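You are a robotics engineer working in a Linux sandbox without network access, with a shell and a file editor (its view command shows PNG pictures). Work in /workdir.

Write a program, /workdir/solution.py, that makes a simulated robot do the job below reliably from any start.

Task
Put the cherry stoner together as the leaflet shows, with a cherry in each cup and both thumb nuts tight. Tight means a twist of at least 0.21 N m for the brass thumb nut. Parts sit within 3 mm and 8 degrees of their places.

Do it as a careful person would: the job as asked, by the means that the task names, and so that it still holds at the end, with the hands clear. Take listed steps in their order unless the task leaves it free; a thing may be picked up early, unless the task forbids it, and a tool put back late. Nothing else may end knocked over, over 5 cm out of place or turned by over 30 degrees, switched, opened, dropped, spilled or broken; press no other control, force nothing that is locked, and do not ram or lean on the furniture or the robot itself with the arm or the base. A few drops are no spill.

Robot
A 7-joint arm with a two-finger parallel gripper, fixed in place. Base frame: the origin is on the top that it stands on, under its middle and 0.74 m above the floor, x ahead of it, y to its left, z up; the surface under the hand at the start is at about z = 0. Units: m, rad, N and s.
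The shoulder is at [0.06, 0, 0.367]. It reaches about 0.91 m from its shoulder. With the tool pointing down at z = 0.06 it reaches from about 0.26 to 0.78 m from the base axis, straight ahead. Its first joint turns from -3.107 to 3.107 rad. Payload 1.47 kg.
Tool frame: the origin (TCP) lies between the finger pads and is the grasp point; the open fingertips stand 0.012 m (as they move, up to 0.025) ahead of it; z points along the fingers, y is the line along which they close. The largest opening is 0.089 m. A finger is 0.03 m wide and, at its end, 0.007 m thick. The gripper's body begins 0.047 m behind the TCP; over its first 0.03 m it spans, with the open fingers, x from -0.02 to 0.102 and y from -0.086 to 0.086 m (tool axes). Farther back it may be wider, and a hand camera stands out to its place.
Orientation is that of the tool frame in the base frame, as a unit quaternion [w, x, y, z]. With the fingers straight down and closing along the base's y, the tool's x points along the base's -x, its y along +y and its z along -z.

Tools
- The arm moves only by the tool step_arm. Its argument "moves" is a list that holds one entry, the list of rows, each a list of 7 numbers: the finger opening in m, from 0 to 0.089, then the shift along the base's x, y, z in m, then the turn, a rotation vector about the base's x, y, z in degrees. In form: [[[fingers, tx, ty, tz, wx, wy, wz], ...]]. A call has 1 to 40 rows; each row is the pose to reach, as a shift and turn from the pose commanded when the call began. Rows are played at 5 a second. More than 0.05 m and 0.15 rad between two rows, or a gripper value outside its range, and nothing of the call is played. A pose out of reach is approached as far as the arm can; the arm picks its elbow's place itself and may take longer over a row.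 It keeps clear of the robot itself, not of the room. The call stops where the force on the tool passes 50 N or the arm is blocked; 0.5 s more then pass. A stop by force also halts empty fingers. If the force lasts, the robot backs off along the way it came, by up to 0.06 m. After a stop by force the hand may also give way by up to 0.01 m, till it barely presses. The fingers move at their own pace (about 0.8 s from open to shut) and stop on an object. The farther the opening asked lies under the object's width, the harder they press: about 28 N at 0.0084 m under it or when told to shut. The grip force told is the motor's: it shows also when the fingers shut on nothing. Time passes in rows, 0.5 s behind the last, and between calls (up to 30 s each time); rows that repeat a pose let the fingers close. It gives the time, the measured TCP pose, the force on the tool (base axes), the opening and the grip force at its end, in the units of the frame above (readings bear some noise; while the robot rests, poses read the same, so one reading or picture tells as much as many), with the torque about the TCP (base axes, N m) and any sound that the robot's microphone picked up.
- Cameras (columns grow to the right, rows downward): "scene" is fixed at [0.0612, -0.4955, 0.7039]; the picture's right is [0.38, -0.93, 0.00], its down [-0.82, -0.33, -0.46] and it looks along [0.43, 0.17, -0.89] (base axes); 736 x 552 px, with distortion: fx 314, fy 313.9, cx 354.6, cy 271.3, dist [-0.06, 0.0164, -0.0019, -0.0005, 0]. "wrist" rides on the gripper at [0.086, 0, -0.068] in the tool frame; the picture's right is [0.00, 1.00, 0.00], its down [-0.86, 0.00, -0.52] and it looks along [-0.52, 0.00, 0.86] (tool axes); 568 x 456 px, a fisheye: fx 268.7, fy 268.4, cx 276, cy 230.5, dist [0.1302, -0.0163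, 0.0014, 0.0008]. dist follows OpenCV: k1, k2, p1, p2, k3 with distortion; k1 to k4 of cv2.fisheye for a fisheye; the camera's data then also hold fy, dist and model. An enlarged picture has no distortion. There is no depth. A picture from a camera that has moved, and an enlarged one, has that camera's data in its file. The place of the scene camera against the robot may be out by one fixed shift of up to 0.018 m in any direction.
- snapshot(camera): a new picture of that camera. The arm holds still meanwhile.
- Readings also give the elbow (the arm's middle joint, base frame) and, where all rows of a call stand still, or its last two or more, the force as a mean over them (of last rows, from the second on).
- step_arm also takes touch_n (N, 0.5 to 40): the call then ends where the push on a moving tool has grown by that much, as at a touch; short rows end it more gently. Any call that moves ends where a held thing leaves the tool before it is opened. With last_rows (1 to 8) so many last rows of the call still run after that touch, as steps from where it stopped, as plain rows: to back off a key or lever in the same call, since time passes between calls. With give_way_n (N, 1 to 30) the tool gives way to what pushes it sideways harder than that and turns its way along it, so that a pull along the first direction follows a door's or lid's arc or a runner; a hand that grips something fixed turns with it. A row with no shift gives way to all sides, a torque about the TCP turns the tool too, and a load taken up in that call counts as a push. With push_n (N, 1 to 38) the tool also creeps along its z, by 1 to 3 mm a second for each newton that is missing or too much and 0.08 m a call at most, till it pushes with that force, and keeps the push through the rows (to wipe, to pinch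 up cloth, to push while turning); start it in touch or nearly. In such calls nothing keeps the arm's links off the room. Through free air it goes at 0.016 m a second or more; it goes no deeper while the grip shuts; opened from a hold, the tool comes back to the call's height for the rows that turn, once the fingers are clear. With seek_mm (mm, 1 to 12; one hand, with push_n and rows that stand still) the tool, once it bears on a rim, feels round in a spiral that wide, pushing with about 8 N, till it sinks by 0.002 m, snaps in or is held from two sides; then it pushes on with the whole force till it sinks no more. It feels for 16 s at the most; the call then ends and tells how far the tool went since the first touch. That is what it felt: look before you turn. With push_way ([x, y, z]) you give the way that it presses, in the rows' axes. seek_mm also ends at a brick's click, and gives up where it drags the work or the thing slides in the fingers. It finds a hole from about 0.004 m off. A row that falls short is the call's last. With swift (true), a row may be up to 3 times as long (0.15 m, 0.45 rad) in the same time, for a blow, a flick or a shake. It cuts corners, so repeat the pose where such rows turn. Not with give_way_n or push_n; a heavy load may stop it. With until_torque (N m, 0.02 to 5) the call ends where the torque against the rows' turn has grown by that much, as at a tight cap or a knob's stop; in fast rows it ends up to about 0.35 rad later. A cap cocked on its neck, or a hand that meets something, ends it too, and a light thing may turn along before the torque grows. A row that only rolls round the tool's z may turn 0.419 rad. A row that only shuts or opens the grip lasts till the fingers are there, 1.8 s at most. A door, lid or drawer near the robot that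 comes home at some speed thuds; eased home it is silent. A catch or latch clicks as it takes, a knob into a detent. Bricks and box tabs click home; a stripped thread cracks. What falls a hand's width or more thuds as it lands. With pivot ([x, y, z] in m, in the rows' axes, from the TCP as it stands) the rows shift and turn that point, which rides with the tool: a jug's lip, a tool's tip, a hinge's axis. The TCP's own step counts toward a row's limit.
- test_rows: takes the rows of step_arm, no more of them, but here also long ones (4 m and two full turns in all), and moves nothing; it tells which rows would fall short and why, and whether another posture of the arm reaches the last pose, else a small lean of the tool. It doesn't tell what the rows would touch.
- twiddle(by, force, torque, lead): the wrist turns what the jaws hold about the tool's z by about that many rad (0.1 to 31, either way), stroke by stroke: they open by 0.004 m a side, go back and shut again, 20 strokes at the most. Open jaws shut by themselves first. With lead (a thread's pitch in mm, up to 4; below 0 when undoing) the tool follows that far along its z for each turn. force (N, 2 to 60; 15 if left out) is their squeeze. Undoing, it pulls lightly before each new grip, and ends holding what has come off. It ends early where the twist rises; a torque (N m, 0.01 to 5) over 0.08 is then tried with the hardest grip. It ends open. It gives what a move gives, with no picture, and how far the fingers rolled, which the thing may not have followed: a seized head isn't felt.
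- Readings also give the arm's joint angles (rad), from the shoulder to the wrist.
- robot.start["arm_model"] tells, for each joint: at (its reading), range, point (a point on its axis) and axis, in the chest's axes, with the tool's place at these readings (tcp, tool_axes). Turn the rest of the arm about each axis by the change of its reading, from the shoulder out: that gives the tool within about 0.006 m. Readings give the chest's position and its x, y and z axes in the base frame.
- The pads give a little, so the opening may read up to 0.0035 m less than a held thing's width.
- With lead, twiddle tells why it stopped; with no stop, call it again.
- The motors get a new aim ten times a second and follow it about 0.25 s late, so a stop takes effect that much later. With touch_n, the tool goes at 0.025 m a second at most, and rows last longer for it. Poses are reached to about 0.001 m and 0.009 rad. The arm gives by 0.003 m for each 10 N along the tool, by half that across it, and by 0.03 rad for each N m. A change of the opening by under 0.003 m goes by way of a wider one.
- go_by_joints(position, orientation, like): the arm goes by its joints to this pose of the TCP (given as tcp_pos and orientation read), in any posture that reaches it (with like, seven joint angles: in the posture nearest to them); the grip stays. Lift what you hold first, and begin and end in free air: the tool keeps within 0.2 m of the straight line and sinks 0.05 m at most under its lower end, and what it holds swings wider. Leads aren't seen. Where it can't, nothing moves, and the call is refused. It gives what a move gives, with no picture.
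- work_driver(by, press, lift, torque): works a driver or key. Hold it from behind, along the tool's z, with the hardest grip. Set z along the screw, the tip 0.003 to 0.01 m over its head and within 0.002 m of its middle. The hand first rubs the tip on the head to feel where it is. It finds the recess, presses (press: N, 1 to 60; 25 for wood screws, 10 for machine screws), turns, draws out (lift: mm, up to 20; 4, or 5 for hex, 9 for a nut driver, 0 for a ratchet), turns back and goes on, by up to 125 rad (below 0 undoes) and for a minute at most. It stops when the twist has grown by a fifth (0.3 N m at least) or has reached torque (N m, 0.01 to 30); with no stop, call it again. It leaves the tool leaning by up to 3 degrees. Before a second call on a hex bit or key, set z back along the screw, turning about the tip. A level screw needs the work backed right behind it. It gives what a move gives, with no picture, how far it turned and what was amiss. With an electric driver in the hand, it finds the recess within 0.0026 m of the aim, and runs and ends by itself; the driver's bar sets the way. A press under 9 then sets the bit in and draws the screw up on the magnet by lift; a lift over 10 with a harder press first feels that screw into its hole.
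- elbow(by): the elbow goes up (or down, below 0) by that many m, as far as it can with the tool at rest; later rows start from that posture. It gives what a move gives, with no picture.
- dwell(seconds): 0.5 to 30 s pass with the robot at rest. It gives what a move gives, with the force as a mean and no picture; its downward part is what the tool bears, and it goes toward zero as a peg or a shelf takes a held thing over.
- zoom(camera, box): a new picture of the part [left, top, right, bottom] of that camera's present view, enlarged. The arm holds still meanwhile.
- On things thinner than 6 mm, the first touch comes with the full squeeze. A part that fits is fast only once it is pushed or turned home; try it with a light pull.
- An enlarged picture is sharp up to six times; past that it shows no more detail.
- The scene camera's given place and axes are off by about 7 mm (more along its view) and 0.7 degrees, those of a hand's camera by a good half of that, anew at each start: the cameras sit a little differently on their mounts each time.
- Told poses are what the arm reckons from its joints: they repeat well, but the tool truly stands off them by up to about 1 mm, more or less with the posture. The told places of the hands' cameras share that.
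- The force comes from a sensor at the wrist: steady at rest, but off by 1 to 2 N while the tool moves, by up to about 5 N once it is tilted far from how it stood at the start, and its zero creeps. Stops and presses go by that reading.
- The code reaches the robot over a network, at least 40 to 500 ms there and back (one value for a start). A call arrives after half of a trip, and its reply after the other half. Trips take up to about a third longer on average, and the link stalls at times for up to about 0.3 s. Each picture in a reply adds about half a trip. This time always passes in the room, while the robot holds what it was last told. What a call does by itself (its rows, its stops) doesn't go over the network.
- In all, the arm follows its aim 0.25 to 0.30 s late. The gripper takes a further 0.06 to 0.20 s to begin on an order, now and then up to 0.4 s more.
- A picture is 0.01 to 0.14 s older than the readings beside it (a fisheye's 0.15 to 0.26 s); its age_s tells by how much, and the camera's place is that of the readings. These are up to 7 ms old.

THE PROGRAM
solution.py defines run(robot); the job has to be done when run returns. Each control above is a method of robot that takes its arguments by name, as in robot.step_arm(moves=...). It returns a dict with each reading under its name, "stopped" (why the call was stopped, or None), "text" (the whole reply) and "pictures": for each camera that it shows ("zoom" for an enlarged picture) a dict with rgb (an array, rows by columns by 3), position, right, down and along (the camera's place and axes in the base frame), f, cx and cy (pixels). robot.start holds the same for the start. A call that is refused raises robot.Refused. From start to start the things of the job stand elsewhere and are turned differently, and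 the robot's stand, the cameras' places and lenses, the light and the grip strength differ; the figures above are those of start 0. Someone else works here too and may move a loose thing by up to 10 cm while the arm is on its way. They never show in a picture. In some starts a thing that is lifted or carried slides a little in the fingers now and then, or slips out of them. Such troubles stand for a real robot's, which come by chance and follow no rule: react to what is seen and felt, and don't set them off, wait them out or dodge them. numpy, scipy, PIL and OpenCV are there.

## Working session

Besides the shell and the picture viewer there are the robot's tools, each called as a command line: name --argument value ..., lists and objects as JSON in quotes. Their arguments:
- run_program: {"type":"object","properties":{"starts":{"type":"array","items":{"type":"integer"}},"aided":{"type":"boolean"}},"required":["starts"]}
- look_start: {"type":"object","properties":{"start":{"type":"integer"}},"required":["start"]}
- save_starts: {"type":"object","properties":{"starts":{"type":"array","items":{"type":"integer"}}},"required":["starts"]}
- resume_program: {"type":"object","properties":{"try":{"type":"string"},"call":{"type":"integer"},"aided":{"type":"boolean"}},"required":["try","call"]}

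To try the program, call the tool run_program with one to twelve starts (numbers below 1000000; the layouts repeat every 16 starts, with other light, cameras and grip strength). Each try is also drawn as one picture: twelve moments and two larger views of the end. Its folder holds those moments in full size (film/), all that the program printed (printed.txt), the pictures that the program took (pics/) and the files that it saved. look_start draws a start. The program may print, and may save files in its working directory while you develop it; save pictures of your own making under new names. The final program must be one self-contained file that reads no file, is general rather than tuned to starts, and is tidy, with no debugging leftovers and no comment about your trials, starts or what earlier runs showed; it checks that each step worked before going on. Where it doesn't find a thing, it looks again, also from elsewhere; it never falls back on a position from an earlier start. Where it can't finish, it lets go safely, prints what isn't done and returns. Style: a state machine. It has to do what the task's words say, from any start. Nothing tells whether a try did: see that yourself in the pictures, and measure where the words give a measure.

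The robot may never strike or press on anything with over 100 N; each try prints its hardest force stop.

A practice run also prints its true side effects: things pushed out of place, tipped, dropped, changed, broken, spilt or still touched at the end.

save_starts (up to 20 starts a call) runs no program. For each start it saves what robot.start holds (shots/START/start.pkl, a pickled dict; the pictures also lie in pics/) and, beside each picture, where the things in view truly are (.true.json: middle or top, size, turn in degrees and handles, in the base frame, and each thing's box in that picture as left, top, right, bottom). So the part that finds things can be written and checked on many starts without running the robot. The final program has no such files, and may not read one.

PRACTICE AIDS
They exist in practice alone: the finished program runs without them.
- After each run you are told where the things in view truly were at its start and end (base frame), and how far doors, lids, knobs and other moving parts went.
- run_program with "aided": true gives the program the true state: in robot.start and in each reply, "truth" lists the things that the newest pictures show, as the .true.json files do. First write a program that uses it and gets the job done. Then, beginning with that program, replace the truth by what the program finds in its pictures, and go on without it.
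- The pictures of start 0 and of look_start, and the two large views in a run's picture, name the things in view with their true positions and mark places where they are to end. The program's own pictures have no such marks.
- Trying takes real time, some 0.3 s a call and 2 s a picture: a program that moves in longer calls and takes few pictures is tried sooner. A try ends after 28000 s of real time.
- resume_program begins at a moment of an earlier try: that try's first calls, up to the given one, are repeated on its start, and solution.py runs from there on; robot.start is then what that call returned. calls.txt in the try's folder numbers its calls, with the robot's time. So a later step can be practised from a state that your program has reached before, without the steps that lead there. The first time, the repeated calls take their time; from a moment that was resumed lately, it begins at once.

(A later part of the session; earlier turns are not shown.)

```bash
cd /workdir && cat src/g_machine.py
```

```text
# ---------------------------------------------------------------- the job

class Slot:
    """A part's place on the base and how the part goes in, all in mm.

    It is lowered from hover above its place and let go at release above it, or at most short above that.
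    ridge is the height of the rim round a pocket.
    """

    def __init__(self, kind, place, hover, release=0.0, short=3.0, ridge=0.0):
        self.kind, self.place, self.filled = kind, pose(np.array(place) * MM), None
        self.hover, self.release, self.short, self.ridge = hover * MM, release * MM, short * MM, ridge * MM


def leaflet_steps():
    posts = [POST_X * side for side in SIDES]
    return [Slot("tub", (0, 0, 10), hover=22, short=4, ridge=7.5), Slot("plate", (0, 0, 46), hover=105),
            *(Slot("cherry", (x, y, 62.3), hover=24, release=4.5) for x, y in CUPS),
            Slot("guard", (0, 0, 52), hover=30, short=4, ridge=6),
            *(Slot("spring", (x, 0, 94.9), hover=88, short=12) for x in posts),
            Slot("head", (0, 0, 83.5), hover=32),
            *(Slot("nut", (x, 0, 135), hover=15, release=8) for x in posts)]


SNUG_TWISTS, TIGHT_TWISTS = (0.07,) * 6, (0.29,) * 4 + (0.25, 0.23)
CHERRY_OPENINGS, CHERRY_SQUEEZES = np.arange(22.4, 17.5, -0.6) * MM, (0.85, 7.0)
MOST_SETBACKS, MOST_SECONDS = 30, 6000
MOST_SECONDS = 2700  #D


class Assembly:
    """The state machine. Each state is a method that returns the next state; a Setback leads to recover."""

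    def __init__(self, robot):
        self.arm = Arm(robot)
        self.scene, self.slots = Scene(self.arm), leaflet_steps()
        self.thing = self.slot = self.grip = self.held = self.target = None
        self.setbacks, self.surveys, self.trouble = 0, 0, "the time ran out"

    def run(self):
        state = self.find_base
        while state and self.setbacks < MOST_SETBACKS and self.arm.reply["t"] < MOST_SECONDS:
            DEBUG.state(self, state)  #D
            try:
                state = state()
            except (Setback, self.arm.robot.Refused) as trouble:
                DEBUG.log('SETBACK', state.__name__, self.thing and self.thing.kind, str(trouble)[:160], self.arm.tool[:3, 3])  #D
                self.setbacks, self.trouble = self.setbacks + 1, str(trouble)
                state = self.recover if self.scene.base else self.give_up
        if state:
            self.give_up()

    # ---- getting to know the table

    def find_base(self):
        arm, scene, ahead = self.arm, self.scene, bearing_of(self.arm.tool[:3, 3])
        for bearing in ahead + np.array([0, 0.6, -0.6, 1.2, -1.2]):
            middle, views = around(0.47, bearing, 0), []
            for side in SIDES:
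                scene.move_to(aimed(middle, bearing, 0.05, 0.5) @ pose((0, 0.06 * side, 0)))
                views.append(arm.picture((106, 0, 446, 340)))
            arm.camera.table_colour = np.median([view.image.reshape(-1, 3) for view in views], (0, 1))
            for merit, frame in candidates(Chart(views, middle, 0.4), "base")[:3]:
                base = Thing("base", frame)
                share, base.frame = best_fit(base, [frame], views, (), 6 * MM, False)
                if merit > 0.4 and share > LEAST_SHARE["base"]:
                    scene.base = base
                    scene.fixed.append(base)
                    return self.calibrate
        raise Setback("the stoner's base was not found")

    def calibrate(self):
        """Sees the base from several sides, which gives both its place and the camera's seat on the hand."""
        arm, base, views = self.arm, self.scene.base, []
        base.frame = flat(*base.position[:2], 0, yaw_of(base.frame))
        for turn, slant, reach in ((-1.4, 0.35, 0.36), (-1.4, -0.1, 0.26), (0, 0.35, 0.3), (0, -0.15, 0.26),
                                   (1.4, -0.1, 0.26), (1.4, 0.35, 0.36), (0.4, 0, 0.45)):
            self.scene.move_to(aimed(base.position + 0.04 * UP, bearing_of(base.position) + turn, slant, reach))
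            views.append(arm.picture_of(base.cloud, 0.015))
        spread = (0.01, 0.01, 0, 0, 0, 0.05)
        share = fit_edges(base, views, spread, reaches=(24, 16, 12, 8, 6, 4, 3, 2, 2), calibrate=True)
        DEBUG.log('base', share, base.position, np.degrees(yaw_of(base.frame)), arm.camera.error * 1000)  #D
        if share < LEAST_SHARE["base"]:
            raise Setback("the base could not be measured")
        return self.survey

    def survey(self):
        self.scene.survey(wide=self.surveys % 2 == 1)
        self.surveys += 1
        return self.choose

    # ---- finding a part and taking it

    def frame_of(self, slot):
        return self.scene.base.frame @ slot.place

    def open_slots(self, kind):
        return [slot for slot in self.slots if slot.kind == kind and not slot.filled]

    def goals(self):
        """The slots that the part may go to, each with the frame at which it is let go; cherries go in order."""
        kind = self.thing.kind
        slots = self.open_slots(kind)[:1 if kind == "cherry" else None]
        if self.slot and self.scene.on_posts(self.thing):
            slots = [self.slot]
        return {slot: raised(self.frame_of(slot), slot.release) for slot in slots}

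    def crowds_base(self, thing):
        beyond = np.abs(apply(inverse(self.scene.base.frame), thing.cloud)[:, :2]) - self.scene.base.shape.boxes[0][1, :2]
        return np.linalg.norm(np.maximum(beyond, 0), axis=1).min() < (0.028 if thing.kind in ("nut", "spring") else 0.004)

    def choose(self):
        """Takes up the leaflet's next step; a loose part that lies on the base is set aside first."""
        scene, kind, self.grip = self.scene, next((slot.kind for slot in self.slots if not slot.filled), None), None
        self.arm.straighten()
        if kind is None:
            self.slot = min(self.slots[-2:], key=lambda slot: (slot.filled.times_tightened, slot is self.slot))
            self.thing = self.slot.filled
            return self.plan if self.thing.times_tightened < 2 else self.inspect
        at_hand, slots = [thing for thing in scene.loose if thing.kind == kind], self.open_slots(kind)
        if not at_hand or (self.surveys == 1 and not self.slots[0].filled and any(map(scene.missing, PARTS))):
            self.trouble = f"no {kind} was found"
            return self.survey if self.surveys < 5 else self.give_up
        for self.thing, self.slot in itertools.product(at_hand, slots):
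            if not self.thing.setbacks and distance(self.thing.frame, self.frame_of(self.slot)) < 4 * MM:
                return self.check
        wanted = min(at_hand, key=lambda thing: 0.3 * thing.setbacks + distance(thing.frame, self.frame_of(slots[0]))
                     - 0.5 * is_lying(thing) - self.crowds_base(thing) - 10 * scene.on_posts(thing))
        in_the_way = [thing for thing in scene.loose
                      if thing is not wanted and thing.times_set_aside < 2 and self.crowds_base(thing)]
        self.thing, self.slot = wanted, min(slots, key=lambda slot: distance(wanted.frame, self.frame_of(slot)))
        if in_the_way and not scene.on_posts(wanted):
            self.thing, self.slot = min(in_the_way, key=lambda thing: thing.setbacks - thing.cloud[:, 2].max()), None
        return self.locate

    def locate(self):
        scene, thing = self.scene, self.thing
        if scene.refit(thing, scene.look_at(thing.cloud)):
            scene.tidy_clutter()
            return self.plan
        scene.strike(thing)
        raise Setback(f"the {thing.kind} is not where it was seen")

    def workable_grip(self, frame, goals):
        """The best grip on the part at frame that the arm can reach and, if there are goals, take on to one."""
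        arm, thing, room = self.arm, Thing(self.thing.kind, frame), Room(self.scene, without=[self.thing])
        thing.failed_grips = self.thing.failed_grips
        for grip in room.best_grips(thing, goals):
            held = Held(thing, inverse(grip) @ frame)
            there = sum(room.route(arm.tool, backed(grip, 0.06), fingers(thing.kind)[0]), []) + [grip]
            seats = [target @ inverse(held.upright) for _, target in room.best_placings(held, goals, 3)]
            for seat in seats if goals else [grip]:
                if arm.can_follow(there + arc(raised(grip, 0.05), raised(seat, 0.08)) + [seat]):
                    return grip
            DEBUG.log('  unreachable', polar(grip), len(seats))  #D
        return None

    def plan(self):
        """Chooses a grip that serves to put the part in its place, else one to set it or a neighbour aside."""
        scene, thing = self.scene, self.thing
        self.grip = self.workable_grip(thing.frame, list(self.goals().values())) if self.slot else None
        if self.grip is None and thing.times_set_aside < 4:
            self.grip, self.slot = self.workable_grip(thing.frame, []), self.slot if scene.on_posts(thing) else None
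        if self.grip is not None:
            DEBUG.log('  grip', polar(self.grip), 'gap', Room(scene, without=[thing]).hand_gap([self.grip], fingers(thing.kind)[0]), 'slot', self.slot is not None)  #D
            return self.reach
        neighbours = [other for other in scene.others(thing, 0.2) if other in scene.loose and other.times_set_aside < 2]
        for other in sorted(neighbours, key=lambda other: other.gap_to(thing.cloud, 0.2)):
            if Room(scene, without=[thing, other]).best_grips(thing, most=1):
                self.thing, self.slot = other, None
                other.times_set_aside += 1
                return self.locate
        if thing.setbacks % 3 == 2 and thing in scene.loose:
            scene.strike(thing)
        raise Setback(f"there is no way to grip the {thing.kind}")

    def confirm(self, view):
        """Checks that the part still lies as it was measured, and moves the grip along with a small change."""
        thing, before, others = self.thing, self.thing.frame, self.scene.others(self.thing)
        if len(view.outline(thing, others)[0]) < 12:
            return
        share = fit_edges(thing, [view], spread_of(thing, 1.5 * MM, True), others, reaches=(9, 6, 4, 3))
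        if is_lying(thing):
            thing.frame = thing.frame @ pose((0, 0, -apply(inverse(before), thing.position)[2]))
        DEBUG.log('  confirm', share, (thing.position - before[:3, 3]) * 1000, DEBUG.error(thing))  #D
        if share < 0.8 * LEAST_SHARE[thing.kind] or distance(thing.frame, before) > 3.5 * MM:
            thing.frame = before
            if thing.setbacks % 4 < 3:
                raise Setback(f"the {thing.kind} does not lie as it did")
        self.grip = thing.frame @ inverse(before) @ self.grip

    def reach(self):
        arm, thing = self.arm, self.thing
        arm.opening = fingers(thing.kind)[0]
        self.scene.move_to(backed(self.grip, 0.06))
        self.confirm(arm.close_up(thing.cloud))
        arm.steady_at(backed(self.grip, 0.06))
        if not arm.feel_to(self.grip, 4) and distance(arm.tool, self.grip) > 2.5 * MM:
            raise Setback(f"the hand met something on its way to the {thing.kind}")
        self.confirm(arm.close_up(thing.cloud))
        arm.steady_at(self.grip)
        return self.grasp

    def grasp(self):
        """Closes the fingers; on a cherry, which bruises, by small steps till it is just held."""
        arm, thing = self.arm, self.thing
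        _, width, squeezed, _ = fingers(thing.kind)
        openings, (least, most) = (CHERRY_OPENINGS, CHERRY_SQUEEZES) if thing.kind == "cherry" else ([squeezed], (0, 60))
        for opening in openings:
            arm.set_fingers(opening)
            if arm.squeeze > least:
                break
        DEBUG.log('  shut', arm.opening * 1000, arm.gap * 1000, arm.squeeze)  #D
        if not arm.holds or abs(arm.gap - width) > 4.5 * MM or arm.squeeze > most:
            if not arm.holds and thing in self.scene.loose:
                self.scene.strike(thing)
            raise Setback(f"the fingers did not close on the {thing.kind} alone")
        if thing.kind == "nut" and self.slot and self.scene.on_posts(thing):
            self.target = raised(self.frame_of(self.slot), self.slot.release)
            return self.tighten
        view = arm.close_up(thing.cloud)
        self.confirm(view)
        planned, off = inverse(self.grip) @ thing.frame, inverse(view.tool) @ self.grip
        hold = pose(off[:3, 3] * (1, 0, 1), turn_of(off) * (0, 1, 0)) @ planned
        self.held = Held(thing, hold, Tracing(Thing(thing.kind, view.tool @ hold), view))
        if self.slot and self.scene.on_posts(thing):
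            self.target = min(placings(self.held, self.frame_of(self.slot)),
                              key=lambda placing: angle_between(arm.tool, placing[1]))[0]
            return self.push_home
        return self.lift

    def lift(self):
        arm = self.arm
        way = Room(self.scene, self.held).way_out(arm.tool, arm.gap)
        path = [step for a, b in zip([arm.tool] + way, way) for step in line(a, b, 5 * MM)]
        if not arm.follow(path, touch_n=14):
            if arm.holds:
                self.held = None
            raise Setback(f"the {self.thing.kind} did not come up")
        self.grip = None
        return self.carry

    # ---- putting it in

    def has_slid(self):
        """Whether the part has moved in the fingers; if so, the hold is measured anew."""
        arm, held, kind = self.arm, self.held, self.thing.kind
        if not arm.holds:
            raise Setback(f"the {kind} slipped out")
        view = arm.close_up(apply(arm.tool @ held.hold, self.thing.shape.cloud))
        kept, slid = (Thing(kind, view.tool @ held.hold, held.tracing) for _ in range(2))
        axes = (view.tool @ pose(turn=(0, np.arctan2(*held.hold[::2, 2]) * (kind == "spring"), 0)))[:3, :3]
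        free = np.r_[1, 1, kind != "spring", [kind != "cherry"] * 2, kind in OUTLINES] * MM
        kept_share = fit_edges(kept, [view], free * (0.3, 0.3, 0.3, 4, 4, 2), axes=axes, reaches=(3, 2.5, 2.5))
        search_edges(slid, [view], free * (3, 0.3, 4, 4, 60, 2), axes=axes, rounds=7, count=600)
        slid_share = fit_edges(slid, [view], free * (1, 0.3, 1, 4, 20, 2), axes=axes, reaches=(4, 3, 2.5, 2.5))
        change = inverse(view.tool) @ slid.frame
        DEBUG.log('  hold', len(held.tracing.edges[0]), kept_share, slid_share, (change - held.hold)[:3, 3] * 1000, np.degrees(turn_of(change @ inverse(held.hold))).round(1), DEBUG.error(Thing(kind, view.tool @ held.hold)), arm.gap * 1000, arm.squeeze)  #D
        if slid_share < max(kept_share + 0.25, 0.55) or held.slides > 5:
            return False
        held.hold, held.slides = change, held.slides + 1
        return True

    def seat(self):
        """The tool's pose when the part is at its target."""
        return self.target @ inverse(self.held.upright)

    def hover(self):
        return raised(self.seat(), self.slot.hover if self.slot else 0.025)

    def targets(self, room):
        """Where the held part could go, the best first: into a slot if it is meant to, else onto open table.

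        A spot from which it can later be taken to its slot comes before the others.
        """
        goals = self.goals()
        for _, target in room.best_placings(self.held, goals.values(), 8) if self.slot else ():
            yield min(goals, key=lambda slot: distance(goals[slot], target)), target
        spots = list(itertools.islice(room.free_spots(self.thing), 60))
        handy = (spot for spot in spots if self.workable_grip(spot, list(goals.values())) is not None)
        for spot in itertools.chain(handy, spots):
            for _, target in room.best_placings(self.held, [spot], 2):
                yield None, target

    def carry(self):
        arm, room = self.arm, Room(self.scene, self.held)
        for self.slot, self.target in self.targets(room):
            legs = room.low_route(arm.tool, self.hover(), arm.gap)
            if arm.can_follow(sum(legs, []) + [self.seat()]):
                DEBUG.log('  seat', polar(self.seat()), 'slot', self.slot is not None, 'top', max([0] + [leg[-1][2, 3] for leg in legs]))  #D
                for leg in legs:
                    arm.travel(leg)
                if self.has_slid():
                    return self.carry
                return self.put_down if not self.slot or self.slot.kind == "cherry" else self.insert
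            DEBUG.log('  unreachable', polar(self.seat()))  #D
        raise Setback(f"there is nowhere to put the {self.thing.kind}")

    def lower(self):
        """Lowers the part till it touches; tells how far it is then over its seat."""
        arm, floor = self.arm, self.seat()[2, 3]
        beyond = -MM if self.thing.kind == "cherry" else 2 * MM
        if arm.tool[2, 3] > floor - beyond + MM:
            arm.feel_to(raised(arm.tool, floor - beyond - arm.tool[2, 3]), 4)
        DEBUG.log('  lowered', (arm.tool[:3, 3] - self.seat()[:3, 3]) * 1000, arm.reply['force'], arm.reply['torque'], (arm.stopped or '')[:60], arm.gap * 1000)  #D
        if not arm.holds:
            raise Setback(f"the {self.thing.kind} slipped out")
        return arm.tool[2, 3] - floor

    def back_up(self):
        arm = self.arm
        if not arm.feel_to(raised(arm.tool, self.hover()[2, 3] - arm.tool[2, 3]), 14) and not arm.holds:
            raise Setback(f"the {self.thing.kind} slipped out")
        return not arm.stopped

    def put_down(self):
        """Sets a part on the table, or a cherry in its cup."""
        self.arm.steady_at(self.hover())
        if self.lower() > (9 if self.thing.kind in OUTLINES else 6) * MM:
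            self.back_up()
            self.slot = None
            raise Setback(f"something is in the way of the {self.thing.kind}")
        return self.release

    def cornered(self, height, offset, tilt):
        """The tool's pose when the corner by the fingers is lowest, at height and by offset nearer to its ridges."""
        x, y = np.where(inverse(self.held.hold)[:2, 3] < 0, -1, 1)
        corner = self.thing.shape.bounds[1] * (x, y, 0)
        tipped = pose(corner + (x * offset, y * offset, height), (-0.08 * y * tilt, 0.055 * x * tilt, 0)) @ pose(-corner)
        return self.target @ tipped @ inverse(self.held.hold)

    def tip_into_pocket(self):
        """Dips one corner into the pocket, draws it to the ridges there and levels the part."""
        arm, dipped = self.arm, self.slot.ridge - 3 * MM
        above, inside = (self.cornered(height, -2.5 * MM, 1) for height in (self.slot.hover - 6 * MM, dipped))
        arm.travel(line(arm.tool, above, 3 * MM))
        arm.steady_at(above)
        if not arm.feel_to(inside, 4) and distance(arm.tool, inside) > 2 * MM:
            return np.inf
        arm.follow([self.cornered(dipped, offset * MM, 1) for offset in (-1.5, -0.6, 0.2, 0.8, 0.8)]
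                   + [self.cornered(dipped, 0.8 * MM, tilt) for tilt in np.linspace(0.85, 0, 7)]
                   + [self.cornered(dipped - MM, 0.2 * MM, 0)], touch_n=12)
        DEBUG.log('  tipped', (arm.tool[:3, 3] - self.seat()[:3, 3]) * 1000, arm.reply['force'], arm.reply['torque'], (arm.stopped or '')[:60])  #D
        return np.inf if arm.stopped else self.lower()

    def slide_down_posts(self):
        """Lowers the part, and feels for the way on wherever it catches; tells how far it stays over its seat."""
        short = self.lower()
        for _ in range(3):
            if short <= self.slot.short:
                break
            self.arm.seek(7)
            DEBUG.log('  seek', (self.arm.tool[:3, 3] - self.seat()[:3, 3]) * 1000, (self.arm.stopped or '')[:90])  #D
            if np.hypot(*((self.arm.tool @ self.held.hold) - self.target)[:2, 3]) > 5 * MM:
                return np.inf
            short, before = self.lower(), short
            if short > before - MM:
                break
        return short

    def insert(self):
        for _ in range(3):
            self.arm.steady_at(self.hover())
            if (self.tip_into_pocket() if self.slot.ridge else self.slide_down_posts()) <= self.slot.short:
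                return self.tighten if self.slot.kind == "nut" else self.release
            if not self.back_up():
                return self.release
            if self.has_slid():
                return self.carry
        self.slot = None
        raise Setback(f"the {self.thing.kind} does not go in")

    def push_home(self):
        """Levels a part that hangs on the posts and works it down."""
        arm = self.arm
        arm.follow(line(arm.tool, raised(self.seat(), arm.tool[2, 3] - self.seat()[2, 3] + 2 * MM), MM), touch_n=14)
        return self.release if self.slide_down_posts() <= self.slot.short or not self.back_up() else self.insert

    def tighten(self):
        """A nut that is tightened alone levers the far end of the head up, so the first one is left a little slack."""
        alone = len(self.open_slots("nut")) > 1
        fast = any(self.arm.twiddle(25, twist) for twist in (SNUG_TWISTS if alone else TIGHT_TWISTS))
        if fast and alone:
            self.arm.twiddle(-4.5, TIGHT_TWISTS[0])
        self.thing.times_tightened += fast and not alone
        return self.release

    def release(self):
        arm, thing = self.arm, self.thing
        arm.set_fingers(fingers(thing.kind)[3])
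        thing.frame, self.held = raised(self.target, -self.slot.release if self.slot else 0), None
        arm.travel(line(arm.tool, raised(arm.tool, 0.03), 0.008))
        if self.slot:
            return self.check
        thing.times_set_aside += 1
        return self.choose

    def check(self):
        """Looks whether the part sits in its place, and whether the cherries are still in their cups."""
        scene, thing, slot = self.scene, self.thing, self.slot
        views = scene.look_at(thing.cloud)
        shown, right = scene.seating(thing, self.frame_of(slot), views)
        self.vacate(slot)
        scene.loose = [other for other in scene.loose if other is not thing]
        if not right:
            scene.loose += [thing] if shown else []
            raise Setback(f"the {thing.kind} does not sit right")
        slot.filled = thing
        scene.placed.append(thing)
        for cup in [slot for slot in self.slots if slot.kind == "cherry" and slot.filled]:
            crown = cup.filled.cloud[:30]
            if all(view.shows(crown, scene.others(cup.filled)).all() for view in views):
                DEBUG.log('  red', redness(cup.filled.position, views)) if redness(cup.filled.position, views) < 0.7 else 0  #D
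                if redness(cup.filled.position, views) < 0.25:
                    self.vacate(cup)
        return self.choose

    def vacate(self, slot):
        self.scene.placed = [thing for thing in self.scene.placed if thing is not slot.filled]
        slot.filled = None

    # ---- setbacks and the end

    def recover(self):
        """Gets the hand clear, and looks again for the part if it is no longer where it was."""
        arm, scene, thing = self.arm, self.scene, self.thing
        if thing is None:
            return self.calibrate if not self.surveys else self.choose
        thing.setbacks += 1
        if self.grip is not None:
            thing.failed_grips.append(self.grip)
        if self.held and arm.holds:
            self.slot = self.slot if thing.setbacks % 3 else None
            return self.carry
        if self.held:
            thing.frame, self.held = arm.tool @ self.held.hold, None
            scene.loose.remove(thing)
        arm.set_fingers(max(arm.opening, fingers(thing.kind)[3]))
        if arm.tool[2, 3] < 0.2:
            arm.feel_to(backed(arm.tool, 0.05), 14)
        if thing not in scene.things:
            scene.search_near(thing.position)
        return self.choose

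    def inspect(self):
        views = self.scene.look_at(self.scene.base.cloud)
        astray = [slot.kind for slot in self.slots[-3:]
                  if not all(self.scene.seating(slot.filled, self.frame_of(slot), views))]
        print("Not sure of: " + ", ".join(astray) if astray else "The stoner is put together and both nuts are tight.")
        return None

    def give_up(self):
        """Puts down what is held, draws the hand back and tells what is left."""
        arm = self.arm
        with contextlib.suppress(Setback, arm.robot.Refused):
            if self.held and arm.holds:
                arm.feel_to(raised(arm.tool, -arm.tool[2, 3]), 3)
            if arm.holds:
                arm.set_fingers(fingers(self.thing.kind)[3])
            arm.feel_to(raised(arm.tool, max(0.02, 0.25 - arm.tool[2, 3])), 14)
        left = [slot.kind for slot in self.slots
                if not slot.filled or (slot.kind == "nut" and not slot.filled.times_tightened)]
        print(f"Stopped, since {self.trouble}. Not done:", ", ".join(left))
        return None


def run(robot):
    robot = DEBUG.begin(robot)  #D
    if robot is None: return  #D
    Assembly(robot).run()
```

```bash
cd /workdir && cat src/e_scene.py src/f_plan.py
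```

```text
# ---------------------------------------------------------------- what is where

PARTS = {"plate": 1, "head": 1, "guard": 1, "cherry": 6, "tub": 1, "nut": 2, "spring": 2}
LEAST_SHARE = {"base": 0.4, "plate": 0.5, "head": 0.55, "tub": 0.5, "guard": 0.58, "cherry": 0.33, "nut": 0.52,
               "spring": 0.38, "board": 0.72, "dish": 0.55}
SEATED_SHARE = 0.5
REST_HEIGHT = {"cherry": 10 * MM, "nut": 7.5 * MM, "spring": 24.9 * MM}
VOXEL = 8 * MM


def aimed(target, yaw, slant, reach):
    """A tool pose whose camera looks at the target from reach away, slanting towards yaw."""
    tool = tool_at((0, 0, 0), yaw, slant + 0.2)
    eye = target - reach * np.array([np.sin(slant) * np.cos(yaw), np.sin(slant) * np.sin(yaw), -np.cos(slant)])
    return pose(eye - apply(tool, Camera.PLACE)) @ tool


def overlooking(target, reach, sideways):
    """A comfortable tool pose for a look at the target from above."""
    radius = np.hypot(*(target - SHOULDER)[:2])
    slant = np.arcsin(np.clip((radius - np.clip(radius + 0.03, 0.33, 1.0 - reach)) / reach, -0.7, 0.7))
    shift = sideways * np.cross(unit((target - SHOULDER) * (1, 1, 0)), UP)
    return pose(shift) @ aimed(target, bearing_of(target), slant, reach)


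def is_lying(thing):
    return thing.kind == "spring" and abs(thing.frame[2, 2]) < 0.7


def is_tipped(thing):
    """Whether the thing leans, as it can only on a neighbour."""
    return thing.kind != "cherry" and 0.15 < abs(thing.frame[2, 2]) < (0.98 if thing.kind in REST_HEIGHT else 0.999)


def at_rest(thing, others):
    """The frame at which the thing rests level on what lies under its middle."""
    rest, yaw, floor = flat(0, 0, REST_HEIGHT.get(thing.kind, 0)), yaw_of(thing.frame), 0.0
    if is_lying(thing):
        rest, yaw = LYING, np.arctan2(thing.frame[1, 2], thing.frame[0, 2])
    highest = max(13 * MM, thing.position[2] - rest[2, 3] + 7 * MM)
    for other in others:
        spot = apply(inverse(other.frame), thing.position)[:2]
        for low, high in other.shape.boxes:
            top = other.position[2] + high[2]
            if np.all((low[:2] < spot) & (spot < high[:2])) and top < highest:
                floor = max(floor, top)
    return flat(*thing.position[:2], floor, yaw) @ rest


def leaning(thing):
    """Frames at which a thing that seems to rest level may in truth lean on a neighbour."""
    if is_lying(thing):
        return [raised(thing.frame, 5 * MM) @ pose(turn=(0, angle, 0)) for angle in (-0.5, -0.25, 0.25, 0.5)]
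    if thing.kind in OUTLINES:
        length, width, _ = thing.shape.bounds[1]
        tips = [(rise, side * rise * way) for rise in (5 * MM, 11 * MM) for side in SIDES
                for way in np.diag([1 / width, 1 / length, 0])[:2]]
        return [thing.frame @ pose((0, 0, rise), tip) for rise, tip in tips]
    ways = [np.array([np.cos(k * np.pi / 4), np.sin(k * np.pi / 4), 0]) for k in range(8)]
    if thing.kind == "spring":
        top = pose(REST_HEIGHT["spring"] * UP)
        return [pose(thing.position - 2 * MM * UP) @ top @ pose(turn=angle * way) @ inverse(top)
                for angle in (0.3, 0.6) for way in ways]
    return [pose(thing.position + 4 * MM * UP, 0.42 * way) for way in ways if thing.kind == "nut"]


def clearance(thing, others):
    """How far the thing is from the others; below zero if it reaches into one."""
    return min([0.02] + [other.gap_to(thing.cloud) for other in others if other.kind != "stand"])


def spread_of(thing, slack, level):
    """How far a thing's six coordinates may be off; a level thing keeps its height and lean."""
    size = np.linalg.norm(np.ptp(thing.shape.bounds, axis=0)) / 2
    lean = 0 if level or thing.kind == "cherry" else 0.4 * slack / size if thing.kind in OUTLINES else 0.12
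    spin = slack / size if thing.kind in OUTLINES or is_lying(thing) else 0
    return np.array([slack, slack, 0 if level else slack, lean, lean, spin])


def best_fit(thing, starts, views, others, slack, level):
    """Fits the thing from each of the frames; returns the largest share of edges that fit, and its frame."""
    fits = []
    for start in starts:
        trial, likeness = Thing(thing.kind, start), 1.0
        search_edges(trial, views, spread_of(trial, slack, level), others, rounds=6)
        if is_lying(trial):
            trial.frame, striped = on_coils(trial.frame, views, others)
            likeness = ramp(striped, 0.4, 0.75)
        elif thing.kind == "cherry":
            likeness = ramp(redness(trial.position, views), 0.2, 0.5)
        share = fit_edges(trial, views, spread_of(trial, slack, level), others)
        fits.append((share * float(likeness), trial.frame))
    return max(fits, key=lambda fit: fit[0])


def settle(thing, views, others, slack):
    """Fits a thing that lies about slack from its frame, at rest unless it clearly is not; returns the share."""
    share, frame = best_fit(thing, [at_rest(thing, others)], views, others, slack, True)
    level = Thing(thing.kind, frame)
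    gap = clearance(level, others)
    if thing.kind in PARTS and (share < 0.85 or gap < -2.5 * MM):
        starts = [thing.frame, frame] + (leaning(level) if gap < 0.012 else [])
        free_share, free = best_fit(thing, starts, views, others, slack, False)
        differs = is_tipped(Thing(thing.kind, free)) or abs(free[2, 3] - frame[2, 3]) > 4.5 * MM
        if differs and free_share > share + (0.08 if gap > -2.5 * MM else -0.05):
            share, frame = free_share, free
    thing.frame = frame
    return share


class Scene:
    """The things on the table, as far as the camera has seen them."""

    def __init__(self, arm):
        self.arm, self.base = arm, None
        self.fixed, self.loose, self.placed, self.disproved = [Thing("stand", np.eye(4))], [], [], []
        self.surface, self.clutter = np.zeros((0, 3)), np.zeros((0, 3))

    @property
    def things(self):
        return self.fixed + self.loose + self.placed

    def others(self, thing, within=0.3):
        return [other for other in self.things if other is not thing and distance(other.frame, thing.frame) < within]

    def missing(self, kind):
        return PARTS.get(kind, 1) - sum(thing.kind == kind for thing in self.things)

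    def strike(self, thing):
        """Forgets a loose thing that proved not to be where it was seen."""
        self.loose.remove(thing)
        self.disproved.append(thing)

    def floor_at(self, points):
        """The height of what the camera saw lowest near each point; infinite where it saw nothing."""
        nearby = cKDTree(self.surface[:, :2]).query_ball_point(np.asarray(points)[:, :2], 0.025)
        return np.array([np.percentile(self.surface[near, 2], 20) if len(near) > 6 else np.inf for near in nearby])

    def map_surface(self, pairs):
        """Keeps the small cubes in which the stereo pairs found a surface; low ones over bare table are no clutter."""
        cubes = [np.round(self.surface / VOXEL).astype(int)]
        for pair in pairs:
            points = stereo_points(*pair)
            points = points[(np.abs(points[:, 2] - 0.15) < 0.17) & (np.linalg.norm(points[:, :2], axis=1) < 1.1)]
            keys = np.round(points / VOXEL + 200).astype(int) @ (400 ** 2, 400, 1)
            keys, counts = np.unique(keys, return_counts=True)
            cubes.append(np.transpose(np.unravel_index(keys[counts >= 12], (400,) * 3)) - 200)
        self.surface = np.unique(np.vstack(cubes), axis=0) * VOXEL
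        table, above = cKDTree(self.surface[self.surface[:, 2] < 0.012, :2]), self.surface[self.surface[:, 2] > 0.02]
        solid = (above[:, 2] > 0.06) | (table.query_ball_point(above[:, :2], 0.012, return_length=True) < 4)
        self.clutter = above[cKDTree(above[solid, :2]).query(above[:, :2])[0] < 0.014]

    def tidy_clutter(self):
        """Drops from the clutter what the known things explain, and stray specks."""
        points = self.clutter[np.hypot(*(self.clutter - SHOULDER)[:, :2].T) > 0.13]
        known = np.vstack([thing.cloud for thing in self.things])
        points = points[cKDTree(known * (1, 1, 0.6)).query(points * (1, 1, 0.6))[0] > 0.018]
        if len(points):
            cells = np.round((points - points.min(0)) / VOXEL).astype(int)
            grid = np.zeros(cells.max(0) + 1, bool)
            grid[tuple(cells.T)] = True
            labels = ndimage.label(grid, np.ones((3, 3, 3)))[0][tuple(cells.T)]
            points = points[np.bincount(labels)[labels] >= 25]
        self.clutter = points

    def on_posts(self, thing):
        """Whether a post goes through the thing."""
        holes = {"plate": (POST_X * MM, 0, 0), "head": (POST_X * MM, 0, 0.037), "spring": (0, 0, 0), "nut": (0, 0, 0)}
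        if thing.kind not in holes or abs(thing.frame[2, 2]) < 0.9:
            return False
        x, y, z = apply(inverse(self.base.frame) @ thing.frame, holes[thing.kind])
        return np.hypot(abs(x) - POST_X * MM, y) < 5 * MM and z - REST_HEIGHT.get(thing.kind, 0) < (POST_TOP - 2) * MM

    def fits_in(self, thing):
        """Whether a thing could be there: on a post, or resting on the table or on another thing and inside none."""
        others = self.others(thing)
        gap = min(thing.cloud[:, 2].min() + 4 * MM, clearance(thing, others))
        rests = -3.5 * MM < gap < 9 * MM or self.on_posts(thing)
        return rests and all(distance(other.frame, thing.frame) > 8 * MM for other in others if other.kind != "base")

    def is_open(self, thing):
        """Whether the thing's rough place is neither taken nor under the clutter."""
        foot = thing.position[None] + 2 * MM * UP
        if thing.kind in OUTLINES:
            return self.floor_at(foot)[0] < 0.06 and all(other.gap_to(foot) > 0 for other in self.others(thing))
        return self.floor_at(foot)[0] < (0.022 if distance(thing.frame, self.base.frame) > 0.17 else 0.2)

    def rough_places(self, chart, kind):
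        """Where on the chart, or on top of the parts that are in place, a thing of the kind may be, with merits."""
        tops = {part.position[2] + part.shape.boxes[0][1, 2] for part in self.placed if part.shape.boxes}
        charts = [chart] + [Chart(chart.views, self.base.position + top * UP, 0.17) for top in tops if kind in PARTS]
        doubts = [thing.frame for thing in self.disproved if thing.kind == kind]
        return sorted([(merit - 0.2 * sum(distance(frame, doubt) < 0.02 for doubt in doubts), frame)
                       for chart in charts for merit, frame in candidates(chart, kind)], key=lambda entry: -entry[0])

    def identify(self, chart):
        """Looks on the chart for the missing things."""
        for kind in filter(self.missing, ("dish", "board", *PARTS)):
            found = []
            for merit, frame in self.rough_places(chart, kind):
                thing = Thing(kind, frame)
                if merit < 0.33 or sum(score > merit + 0.75 for score, _ in found) >= self.missing(kind):
                    break
                views = [view for view in chart.views if view.shows(thing.position[None])[0]]
                taken = [other for other in self.things + [other for _, other in found] if other.kind == kind]
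                if views and self.is_open(thing) and all(distance(frame, other.frame) > 0.012 for other in taken):
                    views.sort(key=lambda view: unit(thing.position - view.eye)[2])
                    share = settle(thing, views[:6], self.others(thing), (6 if kind in OUTLINES else 3) * MM)
                    DEBUG.log('  cand', kind, merit, share, thing.position, lean_of(thing.frame), self.fits_in(thing))  #D
                    if share >= LEAST_SHARE[kind] and self.fits_in(thing):
                        found.append((merit + share - 0.3 * is_tipped(thing), thing))
            for _, thing in sorted(found, key=lambda entry: -entry[0]):
                if self.missing(kind) and self.fits_in(thing):
                    (self.loose if kind in PARTS else self.fixed).append(thing)
                    DEBUG.log('found', kind, thing.position, DEBUG.error(thing))  #D
        self.tidy_clutter()

    def survey(self, wide):
        """Takes stereo pairs over the work area and looks for whatever is missing."""
        arm, views, ahead = self.arm, [], bearing_of(self.base.position)
        inner, outer = ((0.45, -0.1, -0.65, -1.2), (-1.15, -0.72, -0.3, 0.07, 0.44))
        if wide:
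            inner, outer = (1.1, 0.7, 0.2, -0.4, -0.95, -1.5, -1.9), (-1.5, -0.95, -0.5, -0.1, 0.27, 0.65, 1.0)
        for radius, slant, turns, way in ((0.29, -0.08, inner, 1), (0.64, 0.21, outer, -1)):
            for turn in turns:
                near = 0.1 * (way < 0 and turn < -0.6)
                station = aimed(around(radius - near, ahead + turn, 0), ahead + turn, slant, 0.49)
                for side in SIDES:
                    self.move_to(station @ pose((0, side * way * 0.025, 0)))
                    views.append(arm.picture((126, 0, 426, 300)))
        if not len(self.surface):
            arm.camera.table_colour = np.median([view.image[::4, ::4].reshape(-1, 3) for view in views], (0, 1))
        self.map_surface(zip(views[::2], views[1::2]))
        self.identify(Chart(views, around(0.22, ahead, 0), 0.66))

    def search_near(self, place):
        """Looks from several sides round a place for the missing things."""
        views, place = [], place * (1, 1, 0)
        for sideways in (-0.11, 0.11):
            for outward in (-0.06, 0.06)[::int(np.sign(sideways))]:
                target = place + outward * unit((place - SHOULDER) * (1, 1, 0))
                self.move_to(overlooking(target, 0.38, sideways))
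                views.append(self.arm.picture_of(place[None], 0.19))
        for things in (self.fixed, self.loose):
            things[:] = [thing for thing in things if thing.kind in ("stand", "base")
                         or np.linalg.norm((thing.position - place)[:2]) > 0.15 or self.refit(thing, views)]
        self.identify(Chart(views, place, 0.25))

    def refit(self, thing, views):
        """Measures a known thing anew; tells whether the pictures show it."""
        trials = [Thing(thing.kind, thing.frame)]
        shares = [settle(trials[0], views, self.others(thing), 2.5 * MM)]
        if thing.kind in OUTLINES and shares[0] < 0.75:
            nearby = candidates(Chart(views, thing.position, 0.17), thing.kind)[:2]
            trials += [Thing(thing.kind, frame) for _, frame in nearby]
            trials += [Thing(thing.kind, thing.frame @ flat(x * 5 * MM, y * 5 * MM)) for x in SIDES for y in SIDES]
            shares += [settle(trial, views, self.others(thing), 3 * MM) - 0.05 for trial in trials[1:]]
        if max(shares) >= LEAST_SHARE[thing.kind]:
            thing.frame = trials[np.argmax(shares)].frame
        DEBUG.log('  fit', thing.kind, np.array(shares).round(2), thing.position, DEBUG.error(thing))  #D
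        return max(shares) >= LEAST_SHARE[thing.kind]

    def seating(self, thing, goal, views):
        """Measures a part that should be seated at goal; tells whether the pictures show it, and whether seated."""
        others, starts = self.others(Thing(thing.kind, goal)), [goal, raised(goal, 6 * MM)]
        others = [other for other in others if other is not thing]
        if thing.kind in OUTLINES:
            starts += leaning(Thing(thing.kind, goal))[:4]
        seated = best_fit(thing, [goal], views, others, MM, True)
        free = best_fit(thing, starts, views, others, 1.5 * MM, False)
        if max(seated[0], free[0]) < 0.68 and thing.kind in OUTLINES:
            starts = [start @ flat(x * 5 * MM, y * 5 * MM) for start in starts for x in SIDES for y in SIDES]
            free = best_fit(thing, [free[1]] + starts, views, others, 3 * MM, False)
        share, frame = free if free[0] > seated[0] + 0.1 else seated
        shift, lean = frame[:3, 3] - goal[:3, 3], np.arccos(min(1, abs(frame[2, 2])))
        aside, rise = np.hypot(*shift[:2]), abs(shift[2])
        if thing.kind == "cherry":
            right = aside < 4 * MM and rise < 6 * MM
        elif thing.kind in OUTLINES:
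            right = aside < 2.6 * MM and rise + lean * thing.shape.bounds[1, 1] < 3.2 * MM and lean < 0.06
        else:
            right = aside < 2.6 * MM and rise < 3.2 * MM and lean < 0.2
        shown = share >= SEATED_SHARE
        thing.frame = frame if shown else goal
        DEBUG.log('  sits', thing.kind, shown and right, 'seated', seated[0], 'free', free[0], (free[1] - goal)[:3, 3] * 1000, np.degrees(lean_of(free[1])), DEBUG.error(thing))  #D
        return shown, shown and right

    def look_at(self, points):
        """Two close pictures of some points, from either side."""
        views, middle = [], (points.min(0) + points.max(0)) / 2
        stations = [overlooking(middle * (1, 1, 0.6), 0.33, sideways) for sideways in (-0.1, 0.1)]
        for station in sorted(stations, key=lambda station: distance(station, self.arm.tool)):
            self.move_to(station)
            views.append(self.arm.picture_of(points, 0.025))
        return views

    def move_to(self, goal):
        """Takes the empty hand to a free pose."""
        for leg in Room(self).route(self.arm.tool, goal, self.arm.opening):
            self.arm.travel(leg)


# ---------------------------------------------------------------- grips and paths

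# finger openings (mm): on the way in, as read when holding, asked for to hold, on letting go
FINGERS = {"tub": (24, 2.7, 0, 12), "guard": (24, 2.7, 0, 7.5), "plate": (32, 23, 0, 32), "head": (74, 58, 30, 70),
           "nut": (42, 30, 18, 40), "spring": (28, 15, 9, 24), "cherry": (31, 22, 17.6, 30)}
PAD = 15.5 * MM
TOUCHING = 0.8 * MM
SQUARE_GRIP = ("nut", "tub", "guard")


def fingers(kind):
    return np.array(FINGERS[kind]) * MM


class Held:
    """A thing in the hand, with its pose in the tool frame and the tracing of its edges."""

    def __init__(self, thing, hold, tracing=None):
        self.thing, self.hold, self.tracing, self.slides = thing, hold, tracing, 0

    @property
    def upright(self):
        """The pose in the tool frame by which the thing is put down; a cherry has no up of its own."""
        return pose(self.hold[:3, 3], (np.pi, 0, 0)) if self.thing.kind == "cherry" else self.hold


def grips(thing):
    """Tool poses that hold the thing, each with a cost."""
    frame, all_round = thing.frame, np.arange(24) * np.pi / 12
    if thing.kind in ("tub", "guard"):
        z, sinks = (30, (16,)) if thing.kind == "tub" else (23, (10,))
        spots = [((x, 42.7 * side, z), (0, np.pi), abs(x) / 20) for x in (-41, -22, 0, 22, 41) for side in SIDES]
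        spots += [((62.7 * side, y, z), (np.pi / 2, -np.pi / 2), 0.8 + abs(y) / 20) for y in (-21, 0, 21) for side in SIDES]
        pitches = (0, 12, -12, 24, -24, 36, -36, 48)
    elif thing.kind == "plate":
        spots, sinks, pitches = [((0, 0, 10), (np.pi / 2, -np.pi / 2), 0)], (3,), (0,)
    elif thing.kind == "head":
        spots, sinks, pitches = [((0, 0, 40), (0, np.pi), 0)], (12, 7), (0, 12, -12, 24, -24)
    elif is_lying(thing):
        along, across = frame[:3, 2], unit(np.cross(UP, frame[:3, 2]))
        frame = pose(thing.position, np.c_[along, across, np.cross(along, across)])
        spots = [((x, 0, 0), (0, np.pi), 0.3 * (x == 0)) for x in (-13, 0, 13)]
        sinks, pitches = (5.5,), (0, 20, -20, 45, 55)
    else:
        z, sinks = {"spring": (15, (11,)), "nut": (2.5, (7.5, 4.5)), "cherry": (0, (7, 4.5))}[thing.kind]
        up = UP if thing.kind == "cherry" else frame[:3, 2] * np.sign(frame[2, 2])
        heading = np.arctan2(up[1], up[0]) if up[2] < 0.995 else bearing_of(thing.position)
        frame = pose(thing.position, turn_between(UP, up)) @ flat(0, 0, 0, heading)
        spots, pitches = [((0, 0, z), all_round, 0)], (0, 15, -15, 25, -25, 35, -35)
    ahead = tip_ahead(fingers(thing.kind)[1])
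    for (spot, yaws, cost), pitch, sink in itertools.product(spots, np.radians(pitches), np.array(sinks) * MM):
        inset = min(PAD, sink / (2 * abs(np.sin(pitch)) + 1e-9))
        depth = (sink - inset * abs(np.sin(pitch))) / np.cos(pitch)
        for yaw in yaws:
            tool = tool_at(np.array(spot) * MM, yaw, pitch) @ pose((np.sign(pitch) * (PAD - inset), 0, depth - ahead))
            yield frame @ tool, cost + 2 * abs(pitch) + 150 * (max(sinks) * MM - sink)


def placings(held, frame):
    """(frame, tool pose) pairs that put the held thing at a frame, in every way that its symmetry allows."""
    kind, back = held.thing.kind, inverse(held.upright)
    yaws = (0, np.pi) if kind in OUTLINES else np.arange(24) * np.pi / 12
    frames = [frame @ flat(0, 0, 0, yaw) @ pose(turn=(flip, 0, 0))
              for yaw in yaws for flip in ((0, np.pi) if kind == "spring" else (0,))]
    return [(frame, frame @ back) for frame in frames if (frame @ back)[2, 2] < -0.6]


def backed(tool, length):
    return tool @ pose((0, 0, -length))


class Room:
    """The obstacles for the hand and what it holds."""

    def __init__(self, scene, held=None, without=()):
        self.scene, self.held = scene, held
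        without = [held.thing] if held else without
        self.known = np.vstack([thing.cloud for thing in scene.things if thing not in without])

    def _near(self, shape, frames, most):
        """The least gap between a shape at these frames and the obstacles; clutter counts as a little larger."""
        corners = np.array([apply(frame, list(itertools.product(*shape.bounds.T))) for frame in frames])
        floor = min(apply(frame, shape.cloud)[:, 2].min() for frame in frames)
        low, high = corners.min((0, 1)) - most, corners.max((0, 1)) + most
        gap = most if floor > 0.5 * MM else floor - 0.5 * MM
        for points, swell in ((self.known, 0), (self.scene.clutter, VOXEL)):
            points = points[np.all((points > low - swell) & (points < high + swell), 1)]
            points = points[points[:, 2] > floor - max(swell, TOUCHING, 0.5 * (most - 0.008))]
            for frame in frames if len(points) else ():
                gap = min(gap, shape.gap_to(apply(inverse(frame), points), most + swell) - swell)
                if gap < -4 * MM:
                    return gap
        return gap

    def hand_gap(self, path, opening, most=0.008):
        return self._near(hand_shape(opening), path, most)

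    def load_gap(self, path, most=0.008):
        return self._near(self.held.thing.shape, [tool @ self.held.hold for tool in path], most) if self.held else most

    def is_clear(self, path, opening):
        """Whether the hand and its load keep a wide berth along the path."""
        lowest = min(apply(tool, hand_shape(opening).cloud)[:, 2].min() for tool in path)
        return lowest > 0.02 and self.hand_gap(path, opening, 0.03) > 0.014 and self.load_gap(path, 0.03) > 0.016

    def route(self, start, goal, opening):
        """Legs between two free poses: up, round the shoulder and down, no higher than is needed."""
        for height in np.arange(min(start[2, 3], goal[2, 3], 0.41), 0.42, 0.015):
            over_start, over_goal = (raised(tool, max(0, height - tool[2, 3])) for tool in (start, goal))
            if self.is_clear([over_start] + arc(over_start, over_goal, 0.015), opening):
                break
        stride = 0.025 if self.held else 0.04
        legs = [(line, start, over_start), (arc, over_start, over_goal), (line, over_goal, goal)]
        return [way(a, b, stride) for way, a, b in legs if not np.allclose(a, b)]

    def low_route(self, start, goal, opening):
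        """A route that rises only where it has to, so that a load that slips has not far to fall."""
        corners, here = [start], start
        while here[2, 3] < 0.3:
            level = [here] + arc(here, raised(goal, here[2, 3] - goal[2, 3]), 0.015)
            free = list(itertools.takewhile(lambda tool: self.is_clear([tool], opening), level))
            if len(free) > 4:
                corners += [here, free[-1]]
                here = free[-1]
            if len(free) == len(level):
                break
            here = raised(here, 0.012)
        legs = [arc(a, b, 0.025) for a, b in zip(corners, corners[1:]) if not np.allclose(a, b)]
        return legs + self.route(corners[-1], goal, opening)

    def way_out(self, tool, opening):
        """Poses that take the hand and its load clear of what stands round them."""
        sideways = [reach * np.array([np.cos(k * np.pi / 6), np.sin(k * np.pi / 6), 0])
                    for reach in (0.025, 0.05, 0.08) for k in range(12)]
        ways = [[raised(tool, 0.05)], [backed(tool, 0.07)]]
        ways += [[raised(tool, 0.003), *(pose(shift) @ raised(tool, z) for z in (0.003, 0.05))] for shift in sideways]
        least = [min(gap, 2 * MM) - 1.2 * MM for gap in (self.hand_gap([tool], opening), self.load_gap([tool]))]
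        for way in ways:
            path = [step for a, b in zip([tool] + way, way) for step in line(a, b, 0.006)]
            path += line(way[-1], raised(way[-1], 0.04), 0.01)
            if self.hand_gap(path, opening) >= least[0] and self.load_gap(path) >= least[1]:
                return way
        return ways[0]

    def approach_cost(self, tool, opening, back=None):
        """The cost of coming to a pose, along the fingers or straight down, from the free space above."""
        start = backed(tool, back) if back else tool
        gap = self.hand_gap([tool], opening)
        if gap > TOUCHING:
            gap = min(gap, self.hand_gap(line(tool, start, 0.02) + line(start, raised(start, 0.1), 0.025), opening))
        return np.inf if gap <= TOUCHING else ((0.008 - gap) / 0.005) ** 2

    def ranked(self, options, cost_of, most):
        """The cheapest few of (least cost, option) pairs, as (cost, option); dearer ones are not worked out."""
        best = []
        for least, option in sorted((entry for entry in options if np.isfinite(entry[0])), key=lambda entry: entry[0]):
            if len(best) >= most and least >= best[most - 1][0]:
                break
            cost = least + cost_of(option)
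            if np.isfinite(cost):
                best = sorted(best + [(cost, option)], key=lambda entry: entry[0])
        return best[:most]

    def best_placings(self, held, frames, most):
        """The best frames, among these and their symmetric twins, for putting the held thing down, with their costs."""
        opening, back = fingers(held.thing.kind)[3], inverse(held.upright)
        options = [(strain(tool) + 2 * (1 + tool[2, 2]), twin) for frame in frames for twin, tool in placings(held, frame)]
        return self.ranked(options, lambda twin: self.approach_cost(twin @ back, opening), most)

    def best_grips(self, thing, goals=(), most=12):
        """The best tool poses for picking the thing up; with goals, only those that can also put it at one of them."""
        known = {}

        def onward(tool):
            hold = inverse(tool) @ thing.frame
            if not goals or thing.kind == "cherry":
                return 0
            if is_tipped(thing) or (thing.kind in SQUARE_GRIP and hold[2, 2] > -0.997):
                return np.inf
            key = (*np.round(np.r_[hold[:3, 3] * 100, hold[:3, 2]], 2), thing.kind in OUTLINES and round(hold[0, 0]))
            if key not in known:
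                known[key] = min([cost for cost, _ in self.best_placings(Held(thing, hold), goals, 1)] + [np.inf])
            return known[key]

        def cost_of(tool):
            cost = onward(tool)
            if cost == np.inf or self.hand_gap([tool], fingers(thing.kind)[1]) <= TOUCHING:
                return np.inf
            cost += 4 * sum(distance(tool, old) < 0.012 and angle_between(tool, old) < 0.4 for old in thing.failed_grips)
            return cost + self.approach_cost(tool, fingers(thing.kind)[0], 0.06)

        options = [(cost + strain(tool), tool) for tool, cost in grips(thing)]
        return [tool for _, tool in self.ranked(options, cost_of, most)]

    def free_spots(self, thing):
        """Frames, the best first, at which the thing can rest on open table away from the base."""
        scene, ahead = self.scene, bearing_of(self.scene.base.position)
        obstacles, clutter = cKDTree(np.vstack([self.known, scene.clutter])[:, :2]), cKDTree(scene.clutter[:, :2])
        rest = LYING if is_lying(thing) else flat(0, 0, REST_HEIGHT.get(thing.kind, 0))
        low, high = np.sort(apply(rest, thing.shape.bounds), 0)
        footprint = np.array([(x, y, 0) for x in np.linspace(low[0], high[0], 7) for y in np.linspace(low[1], high[1], 3)])
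        options = []
        for radius, turn, yaw in itertools.product(np.arange(0.3, 0.63, 0.03), np.arange(-1.4, 1.3, 0.06), (0, np.pi / 2)):
            frame = flat(*around(radius, ahead + turn, 0), yaw_of(scene.base.frame) + yaw)
            room = obstacles.query(apply(frame, footprint)[:, :2], distance_upper_bound=0.1)[0].min()
            if room > 0.025:
                cramped = 8 * max(0.1 - room, 0) + 4 * max(0.25 - clutter.query(frame[:2, 3])[0], 0)
                options.append((distance(frame, thing.frame) + cramped, frame))
        for _, frame in sorted(options, key=lambda entry: entry[0]):
            surround = apply(frame, footprint + 0.045 * np.sign(footprint.round(3)))
            if scene.base.gap_to(surround) > 0.01 and np.all(scene.floor_at(surround) < 0.03):
                yield frame @ rest
```

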